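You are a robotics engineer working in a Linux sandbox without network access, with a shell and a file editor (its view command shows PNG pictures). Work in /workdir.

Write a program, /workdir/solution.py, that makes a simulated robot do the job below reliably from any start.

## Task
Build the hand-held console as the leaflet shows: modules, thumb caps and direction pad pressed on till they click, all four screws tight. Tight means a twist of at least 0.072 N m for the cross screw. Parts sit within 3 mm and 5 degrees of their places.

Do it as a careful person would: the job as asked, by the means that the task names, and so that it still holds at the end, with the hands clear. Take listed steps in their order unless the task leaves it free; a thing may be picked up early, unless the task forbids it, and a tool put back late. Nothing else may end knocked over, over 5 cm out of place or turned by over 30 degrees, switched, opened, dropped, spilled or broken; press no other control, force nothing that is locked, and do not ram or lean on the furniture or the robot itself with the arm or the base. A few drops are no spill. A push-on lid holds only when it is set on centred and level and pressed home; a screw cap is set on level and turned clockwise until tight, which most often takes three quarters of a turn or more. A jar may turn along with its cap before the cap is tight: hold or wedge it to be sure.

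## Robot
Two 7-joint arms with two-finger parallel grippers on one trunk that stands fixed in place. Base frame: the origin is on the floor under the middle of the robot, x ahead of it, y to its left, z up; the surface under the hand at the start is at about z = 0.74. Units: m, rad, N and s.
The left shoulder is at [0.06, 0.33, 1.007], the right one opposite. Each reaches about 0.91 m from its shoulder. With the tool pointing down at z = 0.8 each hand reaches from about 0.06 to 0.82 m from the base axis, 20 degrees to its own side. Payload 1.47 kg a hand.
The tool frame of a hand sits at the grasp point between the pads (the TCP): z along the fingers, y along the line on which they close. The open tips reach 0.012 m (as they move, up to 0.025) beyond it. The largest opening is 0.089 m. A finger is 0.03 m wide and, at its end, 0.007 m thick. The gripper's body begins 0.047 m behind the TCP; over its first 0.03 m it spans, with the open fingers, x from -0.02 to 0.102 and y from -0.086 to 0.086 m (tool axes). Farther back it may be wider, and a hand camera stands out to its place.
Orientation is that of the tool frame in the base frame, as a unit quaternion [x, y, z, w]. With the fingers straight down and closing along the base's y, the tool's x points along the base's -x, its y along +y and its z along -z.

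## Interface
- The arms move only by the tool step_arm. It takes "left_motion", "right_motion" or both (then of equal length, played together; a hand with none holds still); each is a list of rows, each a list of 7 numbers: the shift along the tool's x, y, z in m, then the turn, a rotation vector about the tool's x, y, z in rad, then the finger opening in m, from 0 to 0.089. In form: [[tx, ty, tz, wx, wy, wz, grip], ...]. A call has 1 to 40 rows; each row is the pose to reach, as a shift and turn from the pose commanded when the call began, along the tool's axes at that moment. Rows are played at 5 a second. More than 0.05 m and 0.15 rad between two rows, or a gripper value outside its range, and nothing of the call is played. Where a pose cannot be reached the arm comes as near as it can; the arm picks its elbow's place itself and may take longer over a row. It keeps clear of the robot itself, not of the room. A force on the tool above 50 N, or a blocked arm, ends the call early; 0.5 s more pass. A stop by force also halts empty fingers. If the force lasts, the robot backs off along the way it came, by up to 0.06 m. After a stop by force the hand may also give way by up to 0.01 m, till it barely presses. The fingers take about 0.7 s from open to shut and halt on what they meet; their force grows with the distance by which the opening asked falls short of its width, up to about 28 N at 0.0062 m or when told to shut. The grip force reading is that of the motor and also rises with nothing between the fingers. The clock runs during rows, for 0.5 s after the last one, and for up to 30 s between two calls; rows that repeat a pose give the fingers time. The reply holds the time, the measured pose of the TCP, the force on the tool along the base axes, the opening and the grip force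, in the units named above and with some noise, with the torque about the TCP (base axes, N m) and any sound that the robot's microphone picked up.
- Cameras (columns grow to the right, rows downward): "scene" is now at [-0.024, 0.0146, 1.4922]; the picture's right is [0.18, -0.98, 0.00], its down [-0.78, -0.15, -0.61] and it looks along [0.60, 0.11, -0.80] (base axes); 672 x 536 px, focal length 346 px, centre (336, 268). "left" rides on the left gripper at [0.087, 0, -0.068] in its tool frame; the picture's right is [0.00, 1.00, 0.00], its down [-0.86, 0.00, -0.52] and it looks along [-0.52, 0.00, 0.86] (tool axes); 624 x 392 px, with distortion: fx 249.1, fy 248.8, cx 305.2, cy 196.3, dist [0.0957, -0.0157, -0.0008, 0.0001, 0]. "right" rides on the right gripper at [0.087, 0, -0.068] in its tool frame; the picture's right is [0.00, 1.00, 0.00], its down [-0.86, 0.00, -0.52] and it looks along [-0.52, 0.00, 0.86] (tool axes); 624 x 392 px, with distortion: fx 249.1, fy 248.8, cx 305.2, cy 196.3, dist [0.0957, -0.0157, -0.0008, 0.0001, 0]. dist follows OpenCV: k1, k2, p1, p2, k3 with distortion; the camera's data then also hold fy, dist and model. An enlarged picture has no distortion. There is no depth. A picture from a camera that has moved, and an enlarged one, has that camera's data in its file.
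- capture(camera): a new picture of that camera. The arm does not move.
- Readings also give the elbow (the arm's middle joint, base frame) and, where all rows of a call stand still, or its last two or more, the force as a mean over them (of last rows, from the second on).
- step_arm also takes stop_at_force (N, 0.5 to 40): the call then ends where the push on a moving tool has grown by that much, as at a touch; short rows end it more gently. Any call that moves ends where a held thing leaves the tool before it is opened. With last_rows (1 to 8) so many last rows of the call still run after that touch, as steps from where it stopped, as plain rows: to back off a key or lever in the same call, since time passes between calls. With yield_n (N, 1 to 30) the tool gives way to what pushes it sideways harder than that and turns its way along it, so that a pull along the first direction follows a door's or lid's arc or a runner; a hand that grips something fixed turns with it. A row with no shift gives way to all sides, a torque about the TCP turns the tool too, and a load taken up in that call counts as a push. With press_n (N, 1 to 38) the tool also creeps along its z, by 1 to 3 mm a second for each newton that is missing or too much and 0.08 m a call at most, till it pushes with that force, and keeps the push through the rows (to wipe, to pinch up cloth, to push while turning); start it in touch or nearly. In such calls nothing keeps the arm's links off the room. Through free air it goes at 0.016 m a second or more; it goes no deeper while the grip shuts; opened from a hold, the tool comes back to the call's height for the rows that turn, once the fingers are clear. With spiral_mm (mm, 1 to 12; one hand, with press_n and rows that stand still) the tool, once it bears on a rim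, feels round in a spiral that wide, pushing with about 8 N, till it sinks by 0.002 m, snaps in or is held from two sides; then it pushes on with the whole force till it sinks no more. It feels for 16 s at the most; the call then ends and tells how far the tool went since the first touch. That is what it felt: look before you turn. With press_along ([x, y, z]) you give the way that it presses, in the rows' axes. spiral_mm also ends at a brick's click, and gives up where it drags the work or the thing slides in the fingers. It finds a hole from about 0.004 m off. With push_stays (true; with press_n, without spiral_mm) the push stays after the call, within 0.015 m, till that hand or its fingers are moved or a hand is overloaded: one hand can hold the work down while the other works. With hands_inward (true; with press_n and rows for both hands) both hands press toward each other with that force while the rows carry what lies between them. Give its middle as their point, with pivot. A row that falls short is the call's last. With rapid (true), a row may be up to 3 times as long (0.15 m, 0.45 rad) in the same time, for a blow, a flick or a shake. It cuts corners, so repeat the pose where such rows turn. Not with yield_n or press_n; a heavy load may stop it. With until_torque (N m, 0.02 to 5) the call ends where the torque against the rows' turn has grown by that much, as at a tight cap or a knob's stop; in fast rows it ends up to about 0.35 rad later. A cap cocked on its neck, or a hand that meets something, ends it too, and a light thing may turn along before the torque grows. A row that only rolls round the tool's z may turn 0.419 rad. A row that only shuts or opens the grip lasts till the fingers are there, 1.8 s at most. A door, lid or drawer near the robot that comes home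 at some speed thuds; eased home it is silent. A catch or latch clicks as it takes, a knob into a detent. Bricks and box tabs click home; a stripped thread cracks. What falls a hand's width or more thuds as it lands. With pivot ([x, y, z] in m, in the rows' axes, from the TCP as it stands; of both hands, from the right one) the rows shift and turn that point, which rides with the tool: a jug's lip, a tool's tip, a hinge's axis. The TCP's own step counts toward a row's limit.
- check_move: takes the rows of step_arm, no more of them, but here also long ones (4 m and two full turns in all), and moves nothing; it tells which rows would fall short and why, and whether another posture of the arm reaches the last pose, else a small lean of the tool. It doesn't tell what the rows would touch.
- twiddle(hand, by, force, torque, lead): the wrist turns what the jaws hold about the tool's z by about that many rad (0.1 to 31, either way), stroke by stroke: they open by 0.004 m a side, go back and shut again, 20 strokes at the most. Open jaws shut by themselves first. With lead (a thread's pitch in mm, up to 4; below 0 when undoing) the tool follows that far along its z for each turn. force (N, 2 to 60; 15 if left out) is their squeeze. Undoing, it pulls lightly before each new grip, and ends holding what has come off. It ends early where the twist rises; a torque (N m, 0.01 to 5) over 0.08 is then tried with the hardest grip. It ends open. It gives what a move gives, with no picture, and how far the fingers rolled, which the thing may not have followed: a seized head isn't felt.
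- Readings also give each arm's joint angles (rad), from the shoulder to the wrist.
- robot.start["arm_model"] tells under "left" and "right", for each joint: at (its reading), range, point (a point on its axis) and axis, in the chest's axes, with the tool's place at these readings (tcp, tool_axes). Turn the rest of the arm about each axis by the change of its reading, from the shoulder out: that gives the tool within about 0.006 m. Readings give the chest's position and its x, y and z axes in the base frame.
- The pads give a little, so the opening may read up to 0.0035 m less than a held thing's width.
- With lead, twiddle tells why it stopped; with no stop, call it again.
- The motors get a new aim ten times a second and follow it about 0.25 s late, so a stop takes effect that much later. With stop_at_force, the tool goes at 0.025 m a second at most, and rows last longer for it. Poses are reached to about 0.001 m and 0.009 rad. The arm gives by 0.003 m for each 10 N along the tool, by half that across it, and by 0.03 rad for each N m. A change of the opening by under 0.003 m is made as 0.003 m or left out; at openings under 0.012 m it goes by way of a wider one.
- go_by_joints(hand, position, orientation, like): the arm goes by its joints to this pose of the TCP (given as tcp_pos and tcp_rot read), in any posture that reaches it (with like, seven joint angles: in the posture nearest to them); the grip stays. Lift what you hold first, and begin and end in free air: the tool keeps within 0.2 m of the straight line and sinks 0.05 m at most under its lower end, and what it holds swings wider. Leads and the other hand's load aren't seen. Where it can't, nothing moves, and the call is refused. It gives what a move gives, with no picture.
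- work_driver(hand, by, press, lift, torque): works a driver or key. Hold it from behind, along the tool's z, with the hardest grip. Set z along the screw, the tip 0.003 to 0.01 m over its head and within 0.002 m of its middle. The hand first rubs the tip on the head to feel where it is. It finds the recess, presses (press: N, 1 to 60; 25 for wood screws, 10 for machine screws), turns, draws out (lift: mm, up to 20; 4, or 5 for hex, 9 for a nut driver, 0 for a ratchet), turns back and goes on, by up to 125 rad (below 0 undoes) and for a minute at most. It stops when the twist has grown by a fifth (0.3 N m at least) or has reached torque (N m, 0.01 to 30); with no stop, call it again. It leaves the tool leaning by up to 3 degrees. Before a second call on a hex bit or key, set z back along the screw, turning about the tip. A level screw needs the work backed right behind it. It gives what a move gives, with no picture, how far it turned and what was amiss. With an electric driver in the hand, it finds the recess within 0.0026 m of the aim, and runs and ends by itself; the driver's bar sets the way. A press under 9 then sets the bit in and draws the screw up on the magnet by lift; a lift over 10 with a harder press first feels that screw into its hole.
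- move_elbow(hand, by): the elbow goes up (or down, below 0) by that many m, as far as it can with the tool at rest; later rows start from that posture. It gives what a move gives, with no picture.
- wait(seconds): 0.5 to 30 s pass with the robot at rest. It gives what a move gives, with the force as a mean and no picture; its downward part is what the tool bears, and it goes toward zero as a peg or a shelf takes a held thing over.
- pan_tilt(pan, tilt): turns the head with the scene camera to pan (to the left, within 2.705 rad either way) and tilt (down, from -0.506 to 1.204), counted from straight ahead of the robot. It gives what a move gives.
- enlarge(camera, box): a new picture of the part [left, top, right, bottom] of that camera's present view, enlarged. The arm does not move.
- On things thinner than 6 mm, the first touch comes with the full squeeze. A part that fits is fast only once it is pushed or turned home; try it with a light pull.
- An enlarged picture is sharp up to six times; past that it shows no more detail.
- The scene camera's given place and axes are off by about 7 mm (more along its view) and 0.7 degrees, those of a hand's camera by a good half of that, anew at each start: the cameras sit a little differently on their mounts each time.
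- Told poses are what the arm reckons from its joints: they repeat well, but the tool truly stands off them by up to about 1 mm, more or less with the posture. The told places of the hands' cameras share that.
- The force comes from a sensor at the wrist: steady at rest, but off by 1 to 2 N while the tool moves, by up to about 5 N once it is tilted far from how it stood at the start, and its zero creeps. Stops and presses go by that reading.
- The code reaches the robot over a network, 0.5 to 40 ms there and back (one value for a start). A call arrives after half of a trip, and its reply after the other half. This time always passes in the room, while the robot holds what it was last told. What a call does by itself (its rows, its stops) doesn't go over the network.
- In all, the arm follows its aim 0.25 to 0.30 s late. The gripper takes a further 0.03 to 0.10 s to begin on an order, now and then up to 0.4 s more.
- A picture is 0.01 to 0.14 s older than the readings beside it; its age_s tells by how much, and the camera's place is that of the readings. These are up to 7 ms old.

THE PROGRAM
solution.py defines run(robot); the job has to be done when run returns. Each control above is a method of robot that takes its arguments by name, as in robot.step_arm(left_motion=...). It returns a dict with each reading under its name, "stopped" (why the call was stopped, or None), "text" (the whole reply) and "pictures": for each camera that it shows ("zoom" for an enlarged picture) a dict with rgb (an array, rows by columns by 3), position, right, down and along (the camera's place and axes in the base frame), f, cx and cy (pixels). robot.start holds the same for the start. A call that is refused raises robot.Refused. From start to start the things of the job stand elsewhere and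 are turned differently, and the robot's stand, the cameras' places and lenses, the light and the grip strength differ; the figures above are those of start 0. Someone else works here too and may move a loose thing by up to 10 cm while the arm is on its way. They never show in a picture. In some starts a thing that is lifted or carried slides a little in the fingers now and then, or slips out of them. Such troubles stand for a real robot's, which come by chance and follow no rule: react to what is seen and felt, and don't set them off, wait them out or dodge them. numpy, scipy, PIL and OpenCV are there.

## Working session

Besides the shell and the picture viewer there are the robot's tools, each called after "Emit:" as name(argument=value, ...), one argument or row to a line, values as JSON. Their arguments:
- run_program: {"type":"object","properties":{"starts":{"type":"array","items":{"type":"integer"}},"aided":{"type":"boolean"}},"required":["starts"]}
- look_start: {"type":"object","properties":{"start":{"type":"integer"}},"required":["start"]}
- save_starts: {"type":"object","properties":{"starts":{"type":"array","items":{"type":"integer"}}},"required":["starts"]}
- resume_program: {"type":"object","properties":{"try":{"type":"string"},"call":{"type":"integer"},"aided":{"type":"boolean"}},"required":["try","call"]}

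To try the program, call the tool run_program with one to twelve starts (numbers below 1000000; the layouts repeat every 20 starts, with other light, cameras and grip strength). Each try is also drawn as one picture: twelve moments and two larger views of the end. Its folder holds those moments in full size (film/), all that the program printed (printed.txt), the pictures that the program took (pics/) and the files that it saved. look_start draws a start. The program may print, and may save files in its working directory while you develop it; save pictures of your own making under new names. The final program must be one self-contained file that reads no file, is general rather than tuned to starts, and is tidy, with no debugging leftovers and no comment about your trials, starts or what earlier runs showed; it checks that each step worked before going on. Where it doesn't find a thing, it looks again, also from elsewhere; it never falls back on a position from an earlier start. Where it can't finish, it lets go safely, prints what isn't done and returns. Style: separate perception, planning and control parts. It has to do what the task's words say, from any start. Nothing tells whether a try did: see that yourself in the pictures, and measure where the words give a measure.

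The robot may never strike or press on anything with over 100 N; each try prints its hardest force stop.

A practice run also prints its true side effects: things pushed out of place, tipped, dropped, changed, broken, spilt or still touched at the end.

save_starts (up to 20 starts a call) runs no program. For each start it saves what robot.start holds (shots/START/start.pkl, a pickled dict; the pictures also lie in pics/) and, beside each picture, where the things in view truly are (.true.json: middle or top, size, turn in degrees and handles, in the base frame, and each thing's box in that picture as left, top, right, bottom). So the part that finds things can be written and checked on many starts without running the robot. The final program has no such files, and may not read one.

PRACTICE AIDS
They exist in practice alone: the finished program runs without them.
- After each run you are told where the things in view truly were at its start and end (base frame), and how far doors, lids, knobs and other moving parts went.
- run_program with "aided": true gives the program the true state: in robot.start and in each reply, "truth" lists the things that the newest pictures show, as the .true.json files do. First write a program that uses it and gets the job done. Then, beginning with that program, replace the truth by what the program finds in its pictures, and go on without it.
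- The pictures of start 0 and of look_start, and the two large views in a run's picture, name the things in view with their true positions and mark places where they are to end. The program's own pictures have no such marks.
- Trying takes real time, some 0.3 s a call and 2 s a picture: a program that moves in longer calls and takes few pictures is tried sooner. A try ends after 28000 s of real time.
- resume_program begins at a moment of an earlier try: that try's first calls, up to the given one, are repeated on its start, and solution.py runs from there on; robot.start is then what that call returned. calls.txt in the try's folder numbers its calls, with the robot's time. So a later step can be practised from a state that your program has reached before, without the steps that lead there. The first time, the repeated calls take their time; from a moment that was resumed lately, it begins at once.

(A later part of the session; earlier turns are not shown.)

```bash
cd /workdir; cat src/d_survey.py
```

```text
# ======================================================================== perception: finding things

BENCH_LOW, BENCH_HIGH = (0.18, -0.56), (0.98, 0.74)
STEEL_CLARITY = 0.7
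BANDS = {BATTERY: -26 * MM, LYING_DRIVER: 12 * MM}


def tinted(colours, tint):
    """Which colours, given as shares of the bench's colour, go with a part's tint."""
    red, green, blue = np.moveaxis(colours, -1, 0)
    brightest, dimmest = colours.max(axis=-1), colours.min(axis=-1)
    grey = brightest < 1.22 * dimmest
    return {
        "pale": grey & (blue < 0.985 * green) & (green > 0.8),
        "green": (green > 1.18 * red) & (green > 1.08 * blue),
        "teal": (green > 1.18 * red) & (blue > 1.18 * red) & (green > 0.9 * blue),
        "blue": (blue > 1.2 * red) & (blue > 1.12 * green),
        "red": (red > 1.3 * green) & (green < 1.16 * blue),
        "orange": (red > 1.2 * green) & (green > 1.08 * blue),
        "yellow": (red > 1.25 * blue) & (green > 1.2 * blue) & (red < 1.25 * green),
        "dark": (brightest < 1.3 * dimmest) & (green < 0.86),
        "metal": grey,
    }[tint]


def tint_share(shape, pose, views, bench_colours):
    """The share of the part's top, or of its coloured band, that shows the colour expected of it."""
    steps = np.linspace(-0.42, 0.42, 9)
    spots = np.array([(x, y, 0) for x in steps for y in steps]) * shape.size
    if shape in BANDS:
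        spots[:, 0] = BANDS[shape] + 0.005 * spots[:, 0] / shape.size[0]
    x, y, hx, hy, _, top, is_round = shape.solids.T
    away = np.abs(spots[:, None, :2] - np.c_[x, y])
    over = np.where(is_round > 0, np.linalg.norm(away, axis=2) < 0.9 * hx, (away < np.c_[hx, hy]).all(axis=2))
    spots[:, 2] = (over * top).max(axis=1)
    shares = []
    for view, bench in zip(views, bench_colours):
        pixels = view.project(apply(pose, spots[over.any(axis=1)]))[0]
        pixels = pixels[view.inside(pixels) & ~view.masked(pixels)]
        if len(pixels):
            shares.append(tinted(view.sample(pixels[:, None])[:, 0] / bench, shape.tint))
    return float(np.concatenate(shares).mean()) if shares else 0.0


def bench_colour(view):
    """The commonest colour among the plain, nearly grey parts of a picture."""
    pixels = view.image[::6, ::6].reshape(-1, 3)
    grey = pixels[(pixels.max(axis=1) < 1.25 * pixels.min(axis=1)) & (pixels[:, 1] > 0.75 * np.median(pixels[:, 1]))]
    return np.median(grey if len(grey) else pixels, axis=0)


def rate(shape, result, views):
    """How much a fit looks like the part, from 0 to 1."""
    colour = tint_share(shape, result.pose, views, [bench_colour(view) for view in views])
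    return result.quality * float(np.clip(0.3 + colour / 0.5, 0, 1))


def yaws_for(shape, step):
    if shape.period == 0:
        return np.zeros(1)
    return np.linspace(0, shape.period, int(np.ceil(shape.period * shape.radius / (1.5 * step))), endpoint=False)


def recognise(shape, views, low, high, bases, step, blockers=(), count=3):
    """Fits of the part with its middle between two corners, each with its rating, the best first."""
    if shape is LYING_SCREW:
        return recognise_screw(views, low, high, bases, blockers)
    rated = []
    leaning = 0.25 if shape is BOARD else 0.01
    for base in bases:
        for _, pose in search(shape, views, low, high, base, step, yaws_for(shape, step), count):
            starts = [pose]
            if shape is BOARD:
                starts += [pose @ shift(z=-0.004) @ turn_x(side * 0.28) for side in (-1, 1)]
            for start in starts:
                result = settle_fit(shape, start, views, 2 * step, leaning, blockers)
                rated.append((rate(shape, result, views), result))
    return sorted(rated, key=lambda entry: -entry[0])


def spots(plan, allowed, count):
    """Places of a screw's size that are full of detail and plain all round, each with a mark, the best first."""
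    detail = np.linalg.norm(plan.image - cv2.GaussianBlur(plan.image, (0, 0), 0.5 * MM / plan.step + 1.1), axis=2)
    busy = np.clip((detail - 3 * np.median(detail[plan.valid])) / 6, 0, 1)
    inner, smooth = (cv2.GaussianBlur(busy, (0, 0), spread * MM / plan.step) for spread in (2.5, 1.5))
    radius = 10 * MM / plan.step + 1.7
    ring = [np.roll(smooth, np.round(radius * np.array([np.sin(a), np.cos(a)])).astype(int), (0, 1))
            for a in np.arange(20) * np.pi / 10]
    in_sight = cv2.distanceTransform(np.pad(plan.valid, 1).astype(np.uint8), cv2.DIST_L2, 3)[1:-1, 1:-1] > radius + 1
    mark = (inner - 0.6 * np.sort(ring, axis=0)[-2] - np.mean(ring, axis=0)) * allowed * in_sight
    peaks = (mark == cv2.dilate(mark, np.ones((int(0.012 / plan.step),) * 2, np.uint8))) & (mark > 0.1)
    return [(float(mark[peaks][k]), plan.points[peaks][k]) for k in np.argsort(-mark[peaks])[:count]]


def recognise_screw(views, low, high, bases, blockers):
    """As `recognise`. Steel has the bench's colour, so a screw is first picked out as a small busy spot."""
    plan = Plan(views, low - 0.014, high + 0.014, np.mean(bases) + 4 * MM, 0.3 * MM)
    rated = []
    for mark, point in spots(plan, True, 2) if plan.valid.any() else []:
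        starts = [pose for base in bases for _, pose in search(
            LYING_SCREW, views, point[:2] - 4.5 * MM, point[:2] + 4.5 * MM, base, 0.2 * MM, np.arange(48) * np.pi / 24, 4)]
        fits = [settle_fit(LYING_SCREW, start, views, 0.5 * MM, blockers=blockers) for start in starts]
        rated += [(rate(LYING_SCREW, result, views) * min(1.0, mark / 0.35) ** 2, result) for result in fits]
    return sorted(rated, key=lambda entry: -entry[0])


def settle_fit(shape, pose, views, doubt, leaning=0.01, blockers=(), rise=None):
    """Fits a part that lies about `doubt` from the given pose."""
    rise = rise or (0.006 if leaning > 0.05 else 0.0012)
    swing = 1e-4 if shape.period == 0 else 2 * doubt / shape.radius
    spread = [2 * doubt, 2 * doubt, rise, leaning, leaning, swing]
    pixel = min(np.linalg.norm(view.eye - pose[:3, 3]) / view.focal for view in views)
    last = max(0.4 * MM, 1.5 * pixel)
    reaches = np.geomspace(max(doubt, last) * (2 if leaning > 0.05 else 1), last, 6 if leaning > 0.05 else 4)
    if not isinstance(shape, Lying):
        return fit(shape, pose, views, spread, reaches, blockers)
    spread = [rise, 2 * doubt, 2 * doubt, min(swing, 0.2), 0.01, 1e-4]
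    result = max((fit(shape.body, pose @ shift(x * MM, y * MM) @ shape.own, views, spread, reaches, blockers)
                  for x, y in ((0, 0), (0.5, 0), (-0.5, 0), (0, 0.5), (0, -0.5))), key=lambda r: r.quality)
    middle, axis = result.pose[:3, 3], result.pose[:3, 2]
    result.pose = flat(middle[0], middle[1], middle[2] - shape.own[2, 3], np.arctan2(axis[1], axis[0]))
    result.quality /= STEEL_CLARITY if shape is LYING_SCREW else 1
    return result


def track(shape, pose, views, doubt, blockers=(), rises=(0.0,)):
    """Fits a level part whose place is known to within `doubt` and whose turn is about known."""
    step = max(0.4 * MM, doubt / 12)
    swing = 0 if shape.period == 0 else min(0.3, doubt / shape.radius)
    yaws = yaw_of(pose) + np.linspace(-swing, swing, 2 * int(swing * shape.radius / (2 * step)) + 1)
    found = [entry for rise in rises
             for entry in search(shape, views, pose[:2, 3] - doubt, pose[:2, 3] + doubt, pose[2, 3] + rise, step, yaws, 2)]
    starts = [pose] + [start for _, start in sorted(found, key=lambda entry: -entry[0])[:3]]
    fits = [settle_fit(shape, start, views, 2 * step, blockers=blockers) for start in starts]
    return max(fits, key=lambda result: result.quality)


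def best_turn(shape, pose, views, doubt, leaning, blockers=()):
    """The best fit among the turns at which the part looks nearly the same, with its rating."""
    count = 1 if shape.period < 6 else 4 if shape is PROCESSOR else 2
    fits = [settle_fit(shape, pose @ turn_z(2 * np.pi * k / count), views, doubt, leaning, blockers)
            for k in range(count)]
    return max(((rate(shape, result, views), result) for result in fits), key=lambda entry: entry[0])


def held_fit(shape, hold, tool, views):
    """Fits a part that is held about as `hold` says; it may have slid or swung between the pads.

    A screw is too small to show how far off it is, so it is taken to lie as deep in the fingers as before.
    """
    shape, own = shape.body, shape.own
    swing = 1e-4 if shape.period == 0 else 0.05
    pads = shift(z=0.02)
    nudges = [shift(x * MM, y * MM) for x, y in ((0, 0), (1.2, 0), (-1.2, 0), (0, 0.8), (0, -0.8))]
    slides = [shift(x * MM, 0, z * MM) @ pads @ turn_y(pitch) @ inverse(pads)
              for x in (0, 3, -3, 6, -6) for z in (0, 3) for pitch in (0, 0.1, -0.1)]
    best = None
    for moves, depth, lean in ((nudges, 0.4 * MM, 0.03), (slides, 1.5 * MM, 0.06)):
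        result = max((fit(shape, tool @ move @ hold @ own, views, [0.002, 0.002, depth, lean, lean, swing],
                          np.array([2.5, 1.5, 0.8, 0.5, 0.3]) * MM) for move in moves), key=lambda r: r.quality)
        best = result if best is None or result.quality > best.quality + 0.08 else best
        if best.quality > 0.72:
            break
    if shape is SCREW:
        sight = unit(best.pose[:3, 3] - views[0].eye)
        best.pose[:3, 3] -= sight * (tool[:3, 2] @ (best.pose - tool @ hold @ own)[:3, 3]) / (tool[:3, 2] @ sight)
    best.pose = best.pose @ inverse(own)
    return best


def seated_fit(shape, seat, views, blockers):
    """Fits a part that ought to be in its seat; a screw may stand a little askew there."""
    leaning, swing = 0.08 if shape is SCREW else 0.02, 1e-4 if shape.period == 0 else 0.05
    return max((fit(shape, seat @ shift(x * MM, y * MM, z * MM), views, [0.003, 0.003, 0.001, leaning, leaning, swing],
                    np.array([2, 1.2, 0.7, 0.4]) * MM, blockers)
                for x, y, z in ((0, 0, 0), (0, 0, 1.5), (1.5, 0, 0), (-1.5, 0, 0), (0, 1.5, 0), (0, -1.5, 0))),
               key=lambda result: result.quality)


def tip_contrast(pose, views):
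    """How much darker the screwdriver's black tip looks than the steel behind it, from -1 to 1."""
    contrasts = []
    for view in views:
        facing = spun(pose, view.eye - pose[:3, 3])
        pixels = view.project(apply(facing, np.array([[(2.8 * np.cos(a), 2.8 * np.sin(a), z) for a in (-0.7, 0, 0.7)]
                                                      for z in (-93, -90.5, -85, -81)]) * MM))[0]
        if view.inside(pixels).all():
            black, steel = view.sample(pixels).max(axis=2).reshape(2, -1).mean(axis=1)
            contrasts.append((steel - black) / (steel + black))
    return float(np.mean(contrasts)) if contrasts else 0.0


def blade_fit(pose, views, doubt, swinging):
    """Fits the screwdriver by its blade, seen from behind. It is either shifted, or swung about its handle."""
    pivot = shift(z=0.07)
    spread = [doubt, doubt, 0.3 * MM] + [doubt / 0.17 if swinging else 0.002] * 2 + [1e-4]
    starts = [pose @ (pivot @ turn_y(-x / 0.17) @ turn_x(y / 0.17) @ inverse(pivot) if swinging else shift(x, y))
              for x in np.arange(-doubt, doubt + 1e-6, 1.5 * MM) for y in (0, -2.5 * MM, 2.5 * MM)]
    fits = [fit(BLADE, start, views, spread, np.array([1.5, 1, 0.6, 0.4]) * MM) for start in starts]
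    return max(fits, key=lambda result: result.quality + 2 * tip_contrast(result.pose, views))


def bounds(shape, pose, margin):
    """The corners of a box round the part."""
    signs = np.array(list(itertools.product((-0.5, 0.5), (-0.5, 0.5), (0, 1))))
    return apply(pose, signs * (shape.size + [2 * margin, 2 * margin, 0]))


def square_round(pose, reach):
    return pose[:3, 3] + reach * np.array([(1, 1, 0), (1, -1, 0), (-1, 1, 0), (-1, -1, 0)])


class Clutter:
    """What lies round a part, from close pictures: sharp edges and colours that are not its own."""

    def __init__(self, views, shape, pose, height):
        reach = shape.radius + 0.03
        self.plan = plan = Plan(views, pose[:2, 3] - reach, pose[:2, 3] + reach, height + 0.004, 0.5 * MM)
        detail = np.linalg.norm(plan.image - cv2.GaussianBlur(plan.image, (0, 0), 1.5), axis=2)
        colours = plan.image / np.median([bench_colour(view) for view in views], axis=0)
        seen = cv2.erode(plan.valid.astype(np.uint8), disc(9)) > 0
        busy = (detail > max(5.0, 4.5 * np.median(detail[seen]))) | (colours.max(axis=2) > 1.3 * colours.min(axis=2))
        busy &= seen & ~plan.covered_by(shape, pose, 2.5 * MM)
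        self.busy = cv2.morphologyEx(busy.astype(np.uint8), cv2.MORPH_CLOSE, disc(9))

    def share(self, points):
        return float(self.busy[self.plan.cells(points)].mean())


class Found:
    """A loose part where it was seen, with what lies round it."""

    def __init__(self, shape, pose, clutter=None):
        self.shape, self.pose, self.clutter = shape, pose, clutter


class Survey:
    """The bench from above: where it is bare, where the leaflet stands and where parts may lie."""

    def __init__(self, views, height, low=BENCH_LOW, high=BENCH_HIGH, step=1.2 * MM):
        self.views, self.height = views, height
        self.plan = plan = Plan(views, low, high, height + 0.004, step)
        xx, yy, _ = plan.tensor()
        edge = np.sqrt(xx + yy)
        colours = plan.image / np.median([bench_colour(view) for view in views], axis=0)
        odd = (colours.max(axis=2) > 1.2 * colours.min(axis=2)) | (colours[..., 1] < 0.66)
        busy = (edge > max(3.2, 5 * np.median(edge[plan.valid]))) | odd | ~plan.valid
        busy = cv2.morphologyEx(busy.astype(np.uint8), cv2.MORPH_CLOSE, disc(0.009 / step))
        _, labels, stats, _ = cv2.connectedComponentsWithStats(1 - busy, connectivity=4)
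        self.bare = labels == 1 + np.argmax(stats[1:, cv2.CC_STAT_AREA]) if len(stats) > 1 else labels < 0
        self.colours = colours

    def leaflet(self):
        found = search(LEAFLET, self.views, (0.68, -0.25), (0.96, 0.4), self.height, 2 * MM,
                       np.radians(np.arange(-4, 4.1, 0.5)), 1)
        return found[0][1] if found and found[0][0] > 0.25 else None

    def front_edge(self):
        middle = np.abs(self.plan.points[:, 0, 1]) < 0.2
        return float(self.plan.points[0, np.argmax(self.bare[middle].mean(axis=0) > 0.5), 0])

    def covered_by(self, shape, pose, margin):
        return self.plan.covered_by(shape, pose, margin)

    def apartness(self, shape, pose):
        """The share of bare bench in a band round the part."""
        band = self.covered_by(shape, pose, 11 * MM) & ~self.covered_by(shape, pose, 6 * MM)
        return float(self.bare[band].mean()) if band.any() else 0.0

    def room(self, without=(), with_parts=(), margin=6 * MM):
        """For each cell the distance to the nearest thing, leaving some parts out and adding others."""
        bare = self.bare.copy()
        for shape, pose in without:
            bare |= self.covered_by(shape, pose, margin)
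        for shape, pose in with_parts:
            bare &= ~self.covered_by(shape, pose, 0)
        return cv2.distanceTransform(bare.astype(np.uint8), cv2.DIST_L2, 5) * self.plan.step

    def windows(self, shape, allowed):
        """Boxes in which the part's middle may lie."""
        step = self.plan.step
        narrow = shape.size[:2].min()
        filled = cv2.erode((~self.bare & self.plan.valid).astype(np.uint8), disc(0.55 * narrow / step)) > 0
        tint = (tinted(self.colours, shape.tint) & ~self.bare).astype(np.float32)
        around = int(2 * shape.radius * (1 if shape in BANDS else 0.5) / step) | 1
        share = cv2.blur(tint, (around, around))
        likely = filled & allowed & (share > (0.02 if shape in BANDS else 0.12))
        if shape is LYING_DRIVER:
            likely = allowed & (cv2.morphologyEx(tint, cv2.MORPH_OPEN, disc(0.013 / step)) > 0)
        _, _, stats, _ = cv2.connectedComponentsWithStats(likely.astype(np.uint8))
        boxes = [(self.plan.low + step * (s[:2] - 5), self.plan.low + step * (s[:2] + s[2:4] + 5)) for s in stats[1:]]
        return [b for b in boxes if np.prod(b[1] - b[0]) < max(0.012, 12 * shape.size[0] * shape.size[1])]

    def specks(self, allowed):
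        """Small grey spots full of edges, as a screw is, the likeliest first."""
        step = self.plan.step
        coloured = (self.colours.max(axis=2) > 1.25 * self.colours.min(axis=2)) & self.plan.valid
        dark = cv2.blur(self.colours[..., 1], (7, 7)) < 0.74
        grey = cv2.dilate((coloured | dark).astype(np.uint8), disc(0.009 / step)) == 0
        return [(mark, flat(*point[:2], self.height, 0)) for mark, point in spots(self.plan, allowed & grey, 8)]

    def candidates(self, shape, allowed):
        """Poses at which the part seems to lie, each with its rating, the best first."""
        if shape is LYING_SCREW:
            return self.specks(allowed)
        step = float(np.clip(shape.radius / 45, 0.8 * MM, 2.5 * MM))
        rated = []
        for low, high in self.windows(shape, allowed):
            views = [view for view in self.views if view.inside(view.project(
                np.array([(x, y, self.height) for x in np.linspace(low[0], high[0], 3) + [-shape.radius, 0, shape.radius]
                          for y in np.linspace(low[1], high[1], 3) + [-shape.radius, 0, shape.radius]]))[0]).any()]
            if views:
                rated += recognise(shape, views, low, high, self.height + shape.rests, step)
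        kept = []
        for rating, result in sorted(rated, key=lambda entry: -entry[0]):
            if rating > 0.25 and all(apart(result.pose, pose) > 0.4 * shape.size[:2].min() for _, pose in kept):
                kept.append((rating * min(1.0, 0.55 + 0.6 * self.apartness(shape, result.pose)), result.pose))
        return sorted(kept, key=lambda entry: -entry[0])
```

```bash
cd /workdir; cat src/e_planning.py
```

```text
# ======================================================================== planning: arms and grips

DOWN = np.diag([1.0, -1.0, -1.0, 1.0])
CAMERA_LEAN = np.arctan2(0.5175, 0.8557)
CAMERA = shift(0.087, 0, -0.068) @ turn_y(-CAMERA_LEAN) @ turn_z(np.pi / 2)
WIDE_OPEN = 0.089
SHOULDER_RADIUS, POST_ROOM = 0.165, 0.225
BENCH = 0.74
ABOVE_ALL = BENCH + 0.066
BODY = np.array([(x, y, z) for x in (-0.025, 0.105) for y in (-0.086, 0, 0.086) for z in (-0.047, -0.08)]
                + [(0.125, y, z) for y in (-0.05, 0.05) for z in (-0.06, -0.12)]
                + [(0.056 * np.cos(a), 0.056 * np.sin(a), z) for a in np.arange(12) * np.pi / 6
                   for z in (-0.077, -0.12, -0.18, -0.24, -0.3)])


def finger_points(width):
    """Points on the outside of both fingers, in the tool frame."""
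    half, tip = width / 2, finger_reach(width)
    ends = [(x, y, 0.0 if abs(x) < 0.014 else -0.002) for x in np.linspace(-0.015, 0.015, 11) for y in (0, 0.0035, 0.007)]
    backs = [(x, 0.0145, z) for x in np.linspace(-0.0095, 0.0095, 5) for z in (-0.009, -0.02)]
    return np.array([(x, side * (half + y), tip + z) for x, y, z in ends + backs for side in (-1, 1)])


def corners_of(shape):
    return np.array(list(itertools.product((-0.5, 0.5), (-0.5, 0.5), (0, 1)))) * shape.size


def equivalents(shape, pose, steps=12):
    """The poses in which the part looks the same."""
    period = shape.period or 2 * np.pi / steps
    return [pose @ turn_z(k * period) for k in range(int(round(2 * np.pi / period)))]


class Kinematics:
    """One arm's joints, from the model that the robot gives."""

    def __init__(self, model, chest):
        self.axes = unit(model["axis"]) @ chest[:3, :3].T
        self.points = apply(chest, model["point"])
        self.at = np.array(model["at"])
        self.low, self.high = np.array(model["range"]).T
        self.tool = chest @ frame(Rotation.from_matrix(np.array(model["tool_axes"]).T).as_matrix(), model["tcp"])
        self.shoulder = self.points[0]
        self.posts = np.array([self.shoulder, self.shoulder * [1, -1, 1], self.shoulder * [-1, 0, 1]])[:, :2]
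        self.barred = []

    def forward(self, joints):
        """The tool's pose, and a point on each joint's axis with that axis."""
        rot, pos = np.eye(3), np.zeros(3)
        points, axes = np.empty((7, 3)), np.empty((7, 3))
        for k, (point, axis, angle) in enumerate(zip(self.points, self.axes, joints - self.at)):
            points[k], axes[k] = rot @ point + pos, rot @ axis
            rot = rot @ rotation(axis, angle)
            pos = points[k] - rot @ point
        return frame(rot, pos) @ self.tool, points, axes

    def seed(self, pose):
        wrist = pose[:3, 3] - 0.247 * pose[:3, 2] - self.shoulder
        joints = np.array([np.sign(self.axes[0, 2]) * np.arctan2(wrist[1], wrist[0]), 0.3, 0, 1.5, 0, 1.3, 0])
        tool, _, axes = self.forward(joints)
        rest = tool[:3, :3].T @ pose[:3, :3]
        joints[6] = np.arctan2(rest[1, 0] - rest[0, 1], rest[0, 0] + rest[1, 1]) * np.sign(axes[6] @ tool[:3, 2])
        return joints

    def solve(self, pose, seed=None):
        """Joint angles for the pose, with the elbow up; None where there are none."""
        if np.linalg.norm(pose[:3, 3] - 0.2 * pose[:3, 2] - self.shoulder) > 0.79:
            return None
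        joints = self.seed(pose) if seed is None else np.array(seed, float)
        for _ in range(50):
            tool, points, axes = self.forward(joints)
            miss = np.r_[pose[:3, 3] - tool[:3, 3], 0.3 * Rotation.from_matrix(pose[:3, :3] @ tool[:3, :3].T).as_rotvec(),
                         -0.004 * joints[2]]
            jacobian = np.vstack([np.cross(axes, tool[:3, 3] - points).T, 0.3 * axes.T, 0.004 * np.eye(7)[2]])
            change = np.linalg.solve(jacobian.T @ jacobian + 1e-5 * np.eye(7), jacobian.T @ miss)
            joints = wrap(joints + change * min(1.0, 0.4 / max(np.abs(change).max(), 1e-9)))
            joints[3] = np.clip(joints[3] % (2 * np.pi), 0.45, 3.3) if joints[3] < -2 else max(joints[3], 0.45)
            if np.abs(change).max() < 1e-3:
                break
        within = np.all((joints > self.low + 0.03) & (joints < self.high - 0.03))
        return joints if within and np.linalg.norm(miss[:6]) < 1 * MM else None

    def strain(self, pose):
        """How awkward the pose is for the arm; infinite where it should not be tried."""
        joints = self.solve(pose)
        if joints is None:
            return np.inf
        room = np.minimum(joints - self.low, self.high - joints)
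        points = self.forward(joints)[1]
        wrist = np.r_[points[[4, 6]], apply(pose, [(0, 0, -0.07)])]
        off_posts = np.linalg.norm(wrist[:, None, :2] - self.posts, axis=2).min()
        if joints[3] < 0.6 or room.min() < 0.1 or points[3:6, 2].min() < BENCH + 0.13 or off_posts < POST_ROOM:
            return np.inf
        refusals = sum(apart(pose, other) < 0.12 and pose[:3, 2] @ other[:3, 2] > 0.85 for other in self.barred)
        return float(3 * np.clip(0.5 - room, 0, None).sum() + 3 * max(0.0, 1.0 - joints[3])
                     + 2 * max(0.0, 0.35 - abs(joints[5])) + 0.1 * abs(joints[6]) + 0.1 * abs(joints[4])
                     + 30 * max(0.0, POST_ROOM + 0.05 - off_posts) + 3 * refusals)

    def route(self, start, goal, depth=3):
        """Postures between which joint motion keeps the tool near the straight line."""
        middle = self.forward((start + goal) / 2)[0]
        straight = (self.forward(start)[0][:3, 3] + self.forward(goal)[0][:3, 3]) / 2
        away = middle[:3, 3] - straight
        if depth and (np.linalg.norm(away) > 0.06 or away[2] < -0.008):
            via = self.solve(frame(middle[:3, :3], straight), (start + goal) / 2)
            if via is not None:
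                return self.route(start, via, depth - 1) + self.route(via, goal, depth - 1)
        return [goal]


class Room:
    """What the hands have to keep off: the bench and the leaflet at its back."""

    def __init__(self):
        self.foot, self.half_width = flat(0.78, 0.1, BENCH, 0), 2.0

    def gaps(self, points):
        """How far the points are in front of the leaflet's face, or beside it."""
        local = apply(inverse(self.foot @ turn_y(LEAFLET_LEAN)), points)
        return np.maximum(-local[..., 0], np.abs(local[..., 1]) - self.half_width)

    def gap(self, points):
        return float(self.gaps(points).min())

    def crowding(self, tool, width):
        """By how much the gripper at this pose comes nearer to the leaflet than it should; infinite on the bench."""
        body = apply(tool, BODY)
        if body[:, 2].min() < BENCH + 0.031:
            return np.inf
        return max(0.0, 0.008 - self.gap(body), 0.003 - self.gap(apply(tool, finger_points(width))))

    def admits(self, tool, width):
        return self.crowding(tool, width) == 0


class Grip:
    """A way to take a part: where the finger tips are in the part's frame, and how far apart.

    At a yaw of zero the fingers close along the part's y. A lean turns the tool about that line, a roll across it.
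    `edge` is how far from the middle of the fingers' ends the part is taken, `axle` the height of a lying round part.
    """

    def __init__(self, x, y, tips, yaw, width, play=12, edge=0, lean=0.0, roll=0.0, axle=None, risk=0.0):
        self.tips, self.width = tips * MM, width * MM
        self.opening = min(WIDE_OPEN, self.width + play * MM)
        self.slant = float(np.hypot(lean, roll))
        self.cost = risk + 2 * self.slant
        tool = (flat(x * MM, y * MM, 0, yaw) @ DOWN @ turn_y(lean) @ turn_x(roll)
                @ shift(-edge * MM, 0, -finger_reach(self.width)))
        lack = self.tips - apply(tool, np.r_[finger_points(self.width), finger_points(self.opening)])[:, 2].min()
        aside = 0.0 if axle is None else (axle * MM - lack) * np.tan(roll)
        self.tool = shift(z=lack) @ turn_z(yaw) @ shift(y=aside) @ turn_z(-yaw) @ tool

    def footprint(self):
        """Points of the part's frame that the fingers sweep or lean over, with a margin."""
        ys = np.linspace(self.width / 2, self.opening / 2 + 0.0095, 12)
        return apply(self.tool, [(x, side * y, finger_reach(self.width) - back) for x in np.linspace(-0.017, 0.017, 24)
                                 for y in ys for side in (-1, 1) for back in (0, 0, 0.012)])


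def either_way(x, y, tips, yaw, width, play=12, leans=(0,), rolls=(0,), edge=9):
    """A grip with the camera on one side or the other. A leaning one takes the part near the lower finger corner."""
    return [Grip(x, y, tips, yaw + turn, width, play, -edge * np.sign(lean), lean, roll)
            for turn in (0, np.pi) for lean in leans for roll in rolls]


def looking_at(point, distance, yaw, slant=0.0):
    """The tool's pose at which the camera has the point a little above the middle of its picture.

    Without a slant the camera is right over the point; with one it stands off to the tool's x.
    """
    rot = turn_z(yaw) @ DOWN @ turn_y(CAMERA_LEAN - 0.17 - slant)
    sight = (rot @ CAMERA)[:3, :3] @ [0, -np.sin(0.17), np.cos(0.17)]
    return frame(rot[:3, :3], np.asarray(point) - distance * sight - rot[:3, :3] @ CAMERA[:3, 3])


def spread_out(poses, count):
    """Some of the poses, as differently turned as can be."""
    turns = Rotation.from_matrix([pose[:3, :3] for pose in poses])
    axes = np.array([pose[:3, 2] for pose in poses])
    nearest, chosen = np.full(len(poses), np.inf), [0]
    while len(chosen) < min(count, len(poses)):
        last = chosen[-1]
        other = (turns * turns[last].inv()).magnitude() + np.linalg.norm(axes - axes[last], axis=1)
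        nearest = np.minimum(nearest, other)
        chosen.append(int(np.argmax(nearest)))
    return [poses[k] for k in chosen]


def free_places(survey, room, size, margin, yaws):
    """Level poses at which a thing of this size stands on bare bench, with the room left round each."""
    places = np.stack(np.meshgrid(np.arange(0.28, 0.68, 0.008), np.arange(-0.3, 0.45, 0.008)), axis=-1).reshape(-1, 2)
    radius = min(size[1] / 2, 0.014)
    xs, ys = (np.linspace(radius - s / 2, s / 2 - radius, int(s / 0.012) + 1) for s in size[:2])
    spots = np.array([(x, y, 0) for x in xs for y in ys])
    for yaw in yaws:
        spare = room[survey.plan.cells(places[:, None] + apply(turn_z(yaw), spots)[:, :2])].min(axis=1) - radius
        yield yaw, places[spare > margin], spare[spare > margin]


def relay_places(survey, shape, pose, shoulders):
    """Free places for a part that both hands reach, the best first."""
    room = survey.room(without=[(shape, pose)])
    found = []
    for yaw, places, spare in free_places(survey, room, shape.size, 0.012, np.radians(np.arange(0, 180, 30))):
        reach = np.linalg.norm(places[:, None] - np.array(shoulders)[:, :2], axis=2)
        cost = (10 * np.clip(np.maximum(reach - 0.58, 0.36 - reach), 0, None).sum(axis=1)
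                + 30 * np.clip(0.045 - spare, 0, None) + 0.5 * np.linalg.norm(places - pose[:2, 3], axis=1)
                + 20 * np.clip(survey.front_edge() + 0.06 + shape.radius / 2 - places[:, 0], 0, None))
        if len(places):
            found += [(cost.min(), flat(*places[np.argmin(cost)], survey.height, yaw + turn)) for turn in (0, np.pi)]
    return sorted(found, key=lambda entry: entry[0])


def work_spot(survey, seen_at, shoulders):
    """Where the back shell is best built on: within reach of the nearer hand for sure, and of both if possible."""
    room = survey.room(without=[(BACK, seen_at)])
    near, far = sorted(shoulders, key=lambda shoulder: np.linalg.norm(shoulder - seen_at[:3, 3]))
    best = np.inf, seen_at
    here = [(yaw_of(seen_at), seen_at[None, :2, 3], np.array([0.03]))]
    options = free_places(survey, room, BACK.size, 0.012, yaw_of(seen_at) + np.radians(np.arange(-90, 90, 10)))
    for moved, (yaw, places, spare) in enumerate(itertools.chain(here, options)):
        if not len(places):
            continue
        corners, ends = (places[:, None] + apply(turn_z(yaw), points)[:, :2]
                         for points in (corners_of(BACK)[::2], [(-0.086, 0, 0), (0.086, 0, 0)]))
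        first, second = np.linalg.norm(corners - near[:2], axis=2), np.linalg.norm(ends - far[:2], axis=2)
        cost = (40 * np.clip(np.maximum(first - 0.68, 0.29 - first), 0, None).max(axis=1)
                + np.clip(15 * np.maximum(second - 0.65, 0.33 - second).max(axis=1), 0, 0.9) + 0.5 * second.max(axis=1)
                + 20 * np.clip(survey.front_edge() + 0.05 - corners[..., 0].min(axis=1), 0, None)
                + 30 * np.clip(0.032 - spare, 0, None) + 0.05 * abs(wrap(yaw - yaw_of(seen_at))) + 0.1 * bool(moved))
        if cost.min() < best[0]:
            best = cost.min(), flat(*places[np.argmin(cost)], seen_at[2, 3], yaw)
    return best[1]

# ======================================================================== planning: the steps of the leaflet

QUARTER = np.pi / 2
LEANS = (0, 0.3, -0.3, 0.6, -0.6)


class Step:
    """One part and its seat in the console.

    `guide` is the fitted part that the seat belongs to, `entry` the height over the seat at which the part
    first meets it, and `slack` the height up to which a part that has come to rest counts as gone in. A part that
    clicks home has a `crown`, the point on its top where it may be pressed, and the `forces` that it takes while
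    it is held.
    """

    def __init__(self, shape, seat, guide, grips, entry, slack=2.0, crown=None, forces=()):
        self.shape, self.seat, self.guide, self.grips = shape, shift(*np.array(seat) * MM), guide, grips
        self.entry, self.slack, self.forces = entry * MM, slack * MM, forces
        self.crown = None if crown is None else np.array(crown) * MM

    def seats(self):
        """The poses in the console that the part may be brought to."""
        return [seat @ inverse(self.shape.own) for seat in equivalents(self.shape.body, self.seat, 24)]


def two_ways(tips, along_y, along_x, **slants):
    return either_way(0, 0, tips, 0, along_y, **slants) + either_way(0, 0, tips, QUARTER, along_x, **slants)


def screw_grips(leans, turns=(0,), skews=(0,)):
    """Grips on a lying screw's head, near a finger corner. Fingers that come askew turn the screw as they close."""
    grips = []
    for turn, skew, lean in itertools.product(turns, skews, leans):
        tips, edge = (-0.2, 3 / np.tan(2 * lean) - 14.5 * np.sign(lean)) if lean else (0.9, -11.5)
        grips += [Grip(0, 0, tips, turn + skew, 9, 10 - 16 * abs(roll) + 4 * abs(skew), edge, lean, roll, 4.7, 2 * abs(skew))
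                  for roll in ((0,) if skew else (0, 0.12, -0.12))]
    return grips


INNER_STEPS = [
    *(Step(SPEAKER, (x, -31, 3), BACK, [Grip(0, 0, 3.8, 0, 28)], 4) for x in (-57.5, 57.5)),
    Step(BATTERY, (0, 7, 3), BACK, two_ways(3.8, 36, 60), 4),
    Step(BOARD, (0, 4, 13), BACK, either_way(86, -16, 15, QUARTER, 28.6), 7),
    Step(AMPLIFIER, (33.15, 4, 15.8), BOARD, either_way(-6, 0, 2.5, 0, 34), 6, 8, (0, 3, 14.4), (10,)),
    Step(PROCESSOR, (-23.75, 4, 15.8), BOARD, either_way(0, 0, 2.5, 0, 40), 6, 8, (0, 0, 14.6), (10,)),
    Step(SCREEN, (0, 4, 31.5), BOARD, either_way(0, 0, 1, 0, 58), 5),
    Step(FRONT, (0, 0, 14), BACK, either_way(0, -39, 21.5, 0, 32, 16), 26, 4.5),
]
SCREW_STEPS = [Step(LYING_SCREW, (x, y, 48.2), FRONT, screw_grips([0]), 3.3, 2.0) for x, y in SCREW_HOLES]
OUTER_STEPS = [
    Step(PAD, (-86, -12, 35.3), FRONT, [Grip(0, 0, 9, 0, 27)], 7, 3.5, (0, 0, 14), (10, 19)),
    *(Step(CAP, (x, 23, 36), FRONT, [Grip(0, 0, 10.5, 0, 19)], 9, 4, (0, 0, 15), (6, 11)) for x in (-86, 86)),
]
LOOSE_GRIPS = {
    BACK: either_way(0, -53.5, 4.5, 0, 3, 20) + either_way(0, 53.5, 4.5, 0, 3, 14),
    SPEAKER: [Grip(0, 0, 1.5, 0, 28, edge=-9 * np.sign(lean), lean=lean) for lean in LEANS],
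    BATTERY: two_ways(1.5, 36, 60, leans=LEANS),
    BOARD: [grip for yaw in (QUARTER, QUARTER - 0.7, QUARTER + 0.7)
            for grip in either_way(86, -16, 15, yaw, 28.6, leans=LEANS, edge=4)],
    AMPLIFIER: two_ways(1.5, 34, 24, leans=LEANS),
    PROCESSOR: two_ways(1.5, 40, 40, leans=LEANS),
    SCREEN: either_way(0, 0, 1, 0, 58, leans=LEANS, edge=13),
    FRONT: either_way(0, -39, 12, 0, 32, 16, leans=LEANS) + either_way(0, 43, 12, 0, 24, 16, leans=LEANS),
    PAD: [Grip(0, 0, 6, 0, 27, edge=-9 * np.sign(lean), lean=lean) for lean in LEANS],
    CAP: [Grip(0, 0, 6, 0, 19, edge=-9 * np.sign(lean), lean=lean) for lean in LEANS],
    LYING_SCREW: screw_grips(LEANS + (0.8, -0.8), (0, np.pi), (0, 0.45, -0.45, 0.85, -0.85)),
    LYING_DRIVER: [Grip(15, 0, 2 - 3 * abs(roll), 0, 27, 12 - 10 * abs(roll), roll=roll, axle=12.3)
                   for roll in (0, 0.15, -0.15, 0.27, -0.27, 0.38, -0.38)],
}
PLATE = 42 * MM
FROM_BEHIND = shift(z=74.5 * MM) @ turn_x(np.pi)
HANDLE_WIDTH, SHANK_WIDTH = 32 * MM, 6 * MM


def tip_of(load):
    """The held screwdriver's tip in the tool frame."""
    return apply(load.hold @ LYING_DRIVER.own, (0, 0, DRIVER_TIP))


class Console:
    """Where the console stands and what has been fitted so far."""

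    def __init__(self):
        self.pose = None
        self.fitted = []

    def blockers(self, but=None):
        return [(shape.solids, self.pose @ seat) for shape, seat in self.fitted if shape is not but]

    def seat_of(self, part):
        return next(seat for shape, seat in self.fitted if shape is part)

    def pose_of(self, part):
        return self.pose @ self.seat_of(part)

    def gap(self, points):
        """How far the points are from the console and from all that stands out of it."""
        outline = np.array([box(0, 0, 0.24, 0.11, 0, 0.051)])
        return np.inf if self.pose is None else clearance(points, outline, self.pose)

    def remove(self, step):
        self.fitted = [(shape, seat) for shape, seat in self.fitted if not np.allclose(seat, step.seat)]

    def top_shell(self):
        return FRONT if any(shape is FRONT for shape, _ in self.fitted) else BACK

    def correct(self, part, seen_at):
        self.pose = seen_at @ inverse(self.seat_of(part))


class Way:
    """A way to move a part: by which hand and grip, from which of its like poses, to where and at what cost."""

    def __init__(self, cost=np.inf, hand=None, grip=None, start=None, goal=None):
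        self.cost, self.hand, self.grip, self.start, self.goal = cost, hand, grip, start, goal


def cheapest(ways):
    return min(ways, key=lambda way: way.cost, default=Way())


class Planner:
    """Chooses hands, grips and places to look from."""

    def __init__(self, hands, room, console):
        self.hands, self.room, self.console = hands, room, console
        self.failed_grasps = []

    def viewpoint(self, point, distance, hands):
        """A hand and a pose from which its camera looks down on the point."""
        ways = []
        for hand in hands:
            outward = np.arctan2(*(point - hand.arm.shoulder)[1::-1])
            far = 3 * np.linalg.norm(point - hand.arm.shoulder) + 0.2 * hand.parked
            for turn, slant in itertools.product((0, -0.7, 0.7, -1.5, 1.5, 3), (0, -0.3, 0.3, -0.6)):
                pose = hand.raised(looking_at(point, distance, outward + turn, slant))
                if self.room.admits(pose, WIDE_OPEN):
                    ways.append(Way(hand.arm.strain(pose) + far + 2 * abs(slant) + 0.05 * abs(turn), hand, goal=pose))
                    if ways[-1].cost < far + 0.25:
                        break
        return cheapest(ways)

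    def calibration_poses(self, hand, pose):
        """Poses from which the hand's camera sees a shell from many sides."""
        poses = [hand.raised(looking_at(apply(pose, (x, 0, 0)), distance, yaw, slant))
                 for x, distance, slant in ((0, 0.2, 0), (0.04, 0.21, 0.37), (-0.04, 0.21, 0.37), (0, 0.24, -0.35))
                 for yaw in np.radians([0, 45, -45, 90, -90, 135, -135, 180])]
        poses = [p for p in poses if self.room.admits(p, WIDE_OPEN) and hand.arm.strain(p) < 1.5]
        return sorted(spread_out(poses, 7), key=lambda p: hand.arm.solve(p)[6]) if poses else []

    def first_within_reach(self, hand, poses):
        """The first of the poses that the hand can take over the things on the bench, or else the last."""
        poses = [hand.raised(pose) for pose in poses]
        return next((p for p in poses if self.room.admits(p, hand.opening) and hand.arm.strain(p) < 3), poses[-1])

    def tool_cost(self, hand, tool, grip):
        crowding = max(self.room.crowding(tool, grip.opening), 0.006 - self.console.gap(apply(tool, BODY)))
        cost = np.inf if crowding > 0.008 else hand.arm.strain(tool)
        return cost if np.isinf(cost) else 600 * crowding + max(cost, hand.arm.strain(shift(z=0.07) @ tool))

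    def pick_cost(self, hand, pose, grip, clutter):
        tool = pose @ grip.tool
        cost = self.tool_cost(hand, tool, grip) + grip.cost
        if clutter is not None and pose[2, 3] + grip.tips < BENCH + 0.02:
            cost += 200 * max(0.0, clutter.share(apply(pose, grip.footprint())) - 0.004)
        alike = [apart(tool, failed) < 0.015 and abs(tool[:3, 1] @ failed[:3, 1]) > 0.9 for failed in self.failed_grasps]
        return cost + 2 * sum(alike)

    def seat_cost(self, hand, seat, grip):
        fingers = apply(seat @ grip.tool, finger_points(grip.width + 6 * MM))
        room = min(clearance(fingers + [0, 0, 1.5 * MM], *blocker) for blocker in self.console.blockers())
        return self.tool_cost(hand, seat @ grip.tool, grip) + 1000 * max(0.0, 2 * MM - room)

    def bench_cost(self, hand, place, grip):
        return self.tool_cost(hand, place @ grip.tool, grip)

    def choose(self, found, goals, grips, cost_there, hands=None):
        """The cheapest way from where the part lies to one of the goals, which come with a cost each."""
        ways = []
        for hand, grip in itertools.product(hands or self.hands, grips):
            here = cheapest(Way(self.pick_cost(hand, pose, grip, found.clutter), start=pose)
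                            for pose in equivalents(found.shape, found.pose))
            if here.cost < cheapest(ways).cost:
                there = cheapest(Way(cost + cost_there(hand, goal, grip), goal=goal) for cost, goal in goals)
                ways.append(Way(here.cost + there.cost + 0.1 * hand.parked, hand, grip, here.start, there.goal))
        return cheapest(ways)

    def to_seat(self, step, found):
        seats = [(0, self.console.pose @ seat) for seat in step.seats()]
        return self.choose(found, seats, step.grips, self.seat_cost)

    def bench_goals(self, shape, pose, survey):
        """Free places for the part that both hands reach, each with a cost."""
        places = relay_places(survey, shape, pose, [hand.arm.shoulder for hand in self.hands])
        if shape.period == 0 and places:
            return [(places[0][0], place) for place in equivalents(shape, places[0][1])]
        return places

    def to_relay(self, step, found, survey):
        """The way to a free place on the bench from which the part is easily fitted."""
        goals = [(cost + self.to_seat(step, Found(found.shape, place)).cost, place)
                 for cost, place in self.bench_goals(found.shape, found.pose, survey)]
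        return self.choose(found, [goal for goal in goals if np.isfinite(goal[0])], LOOSE_GRIPS[found.shape],
                           self.bench_cost)

    def aside(self, hand, survey):
        """Where the hand can lay down what it holds."""
        load = hand.load
        way = cheapest(Way(cost + self.bench_cost(hand, place, load.grip), goal=place)
                       for cost, place in self.bench_goals(load.shape, load.source, survey))
        return load.source if np.isinf(way.cost) else way.goal

    def upright(self, hand, point, tip):
        """The tool's pose, pointing down, that has the tip of what it holds at the point."""
        outward = np.arctan2(*(point - hand.arm.shoulder)[1::-1])
        poses = [flat(*point, outward + turn) @ DOWN @ shift(*-tip) for turn in (0, 0.8, -0.8)]
        return cheapest(Way(hand.arm.strain(pose), goal=pose) for pose in poses)

    def driving_hand(self):
        """The hand that best reaches all four screws with the screwdriver."""
        tip = apply(inverse(FROM_BEHIND), (0, 0, DRIVER_TIP))
        points = [apply(self.console.pose @ step.seat, (0, 0, 0.03)) for step in SCREW_STEPS]
        return cheapest(Way(sum(min(50, self.upright(hand, point, tip).cost) for point in points)
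                            - 2 * np.sign(hand.arm.shoulder[1]), hand) for hand in self.hands).hand

    def meeting(self, side_hand, rear_hand, beside):
        """Where the screwdriver is held for the hand that takes it by the neck and the one that takes it from behind."""
        ways = []
        toward = np.sign(rear_hand.arm.shoulder[1])
        for x, y, turn, rise, spin in itertools.product((0.4, 0.48), (-0.07, 0, 0.07), (0, 0.4, -0.4), (0.7, 1.0), (0, 0.5, -0.5)):
            pose = flat(x, y, BENCH + 0.19, toward * QUARTER + turn) @ turn_y(QUARTER - rise) @ turn_z(spin)
            cost = sum(hand.arm.strain(pose @ tool @ shift(z=-back))
                       for hand, tool in ((side_hand, beside), (rear_hand, FROM_BEHIND)) for back in (0, 0.1))
            ways.append(Way(cost + abs(spin) + abs(turn), goal=pose))
        return cheapest(ways).goal
```

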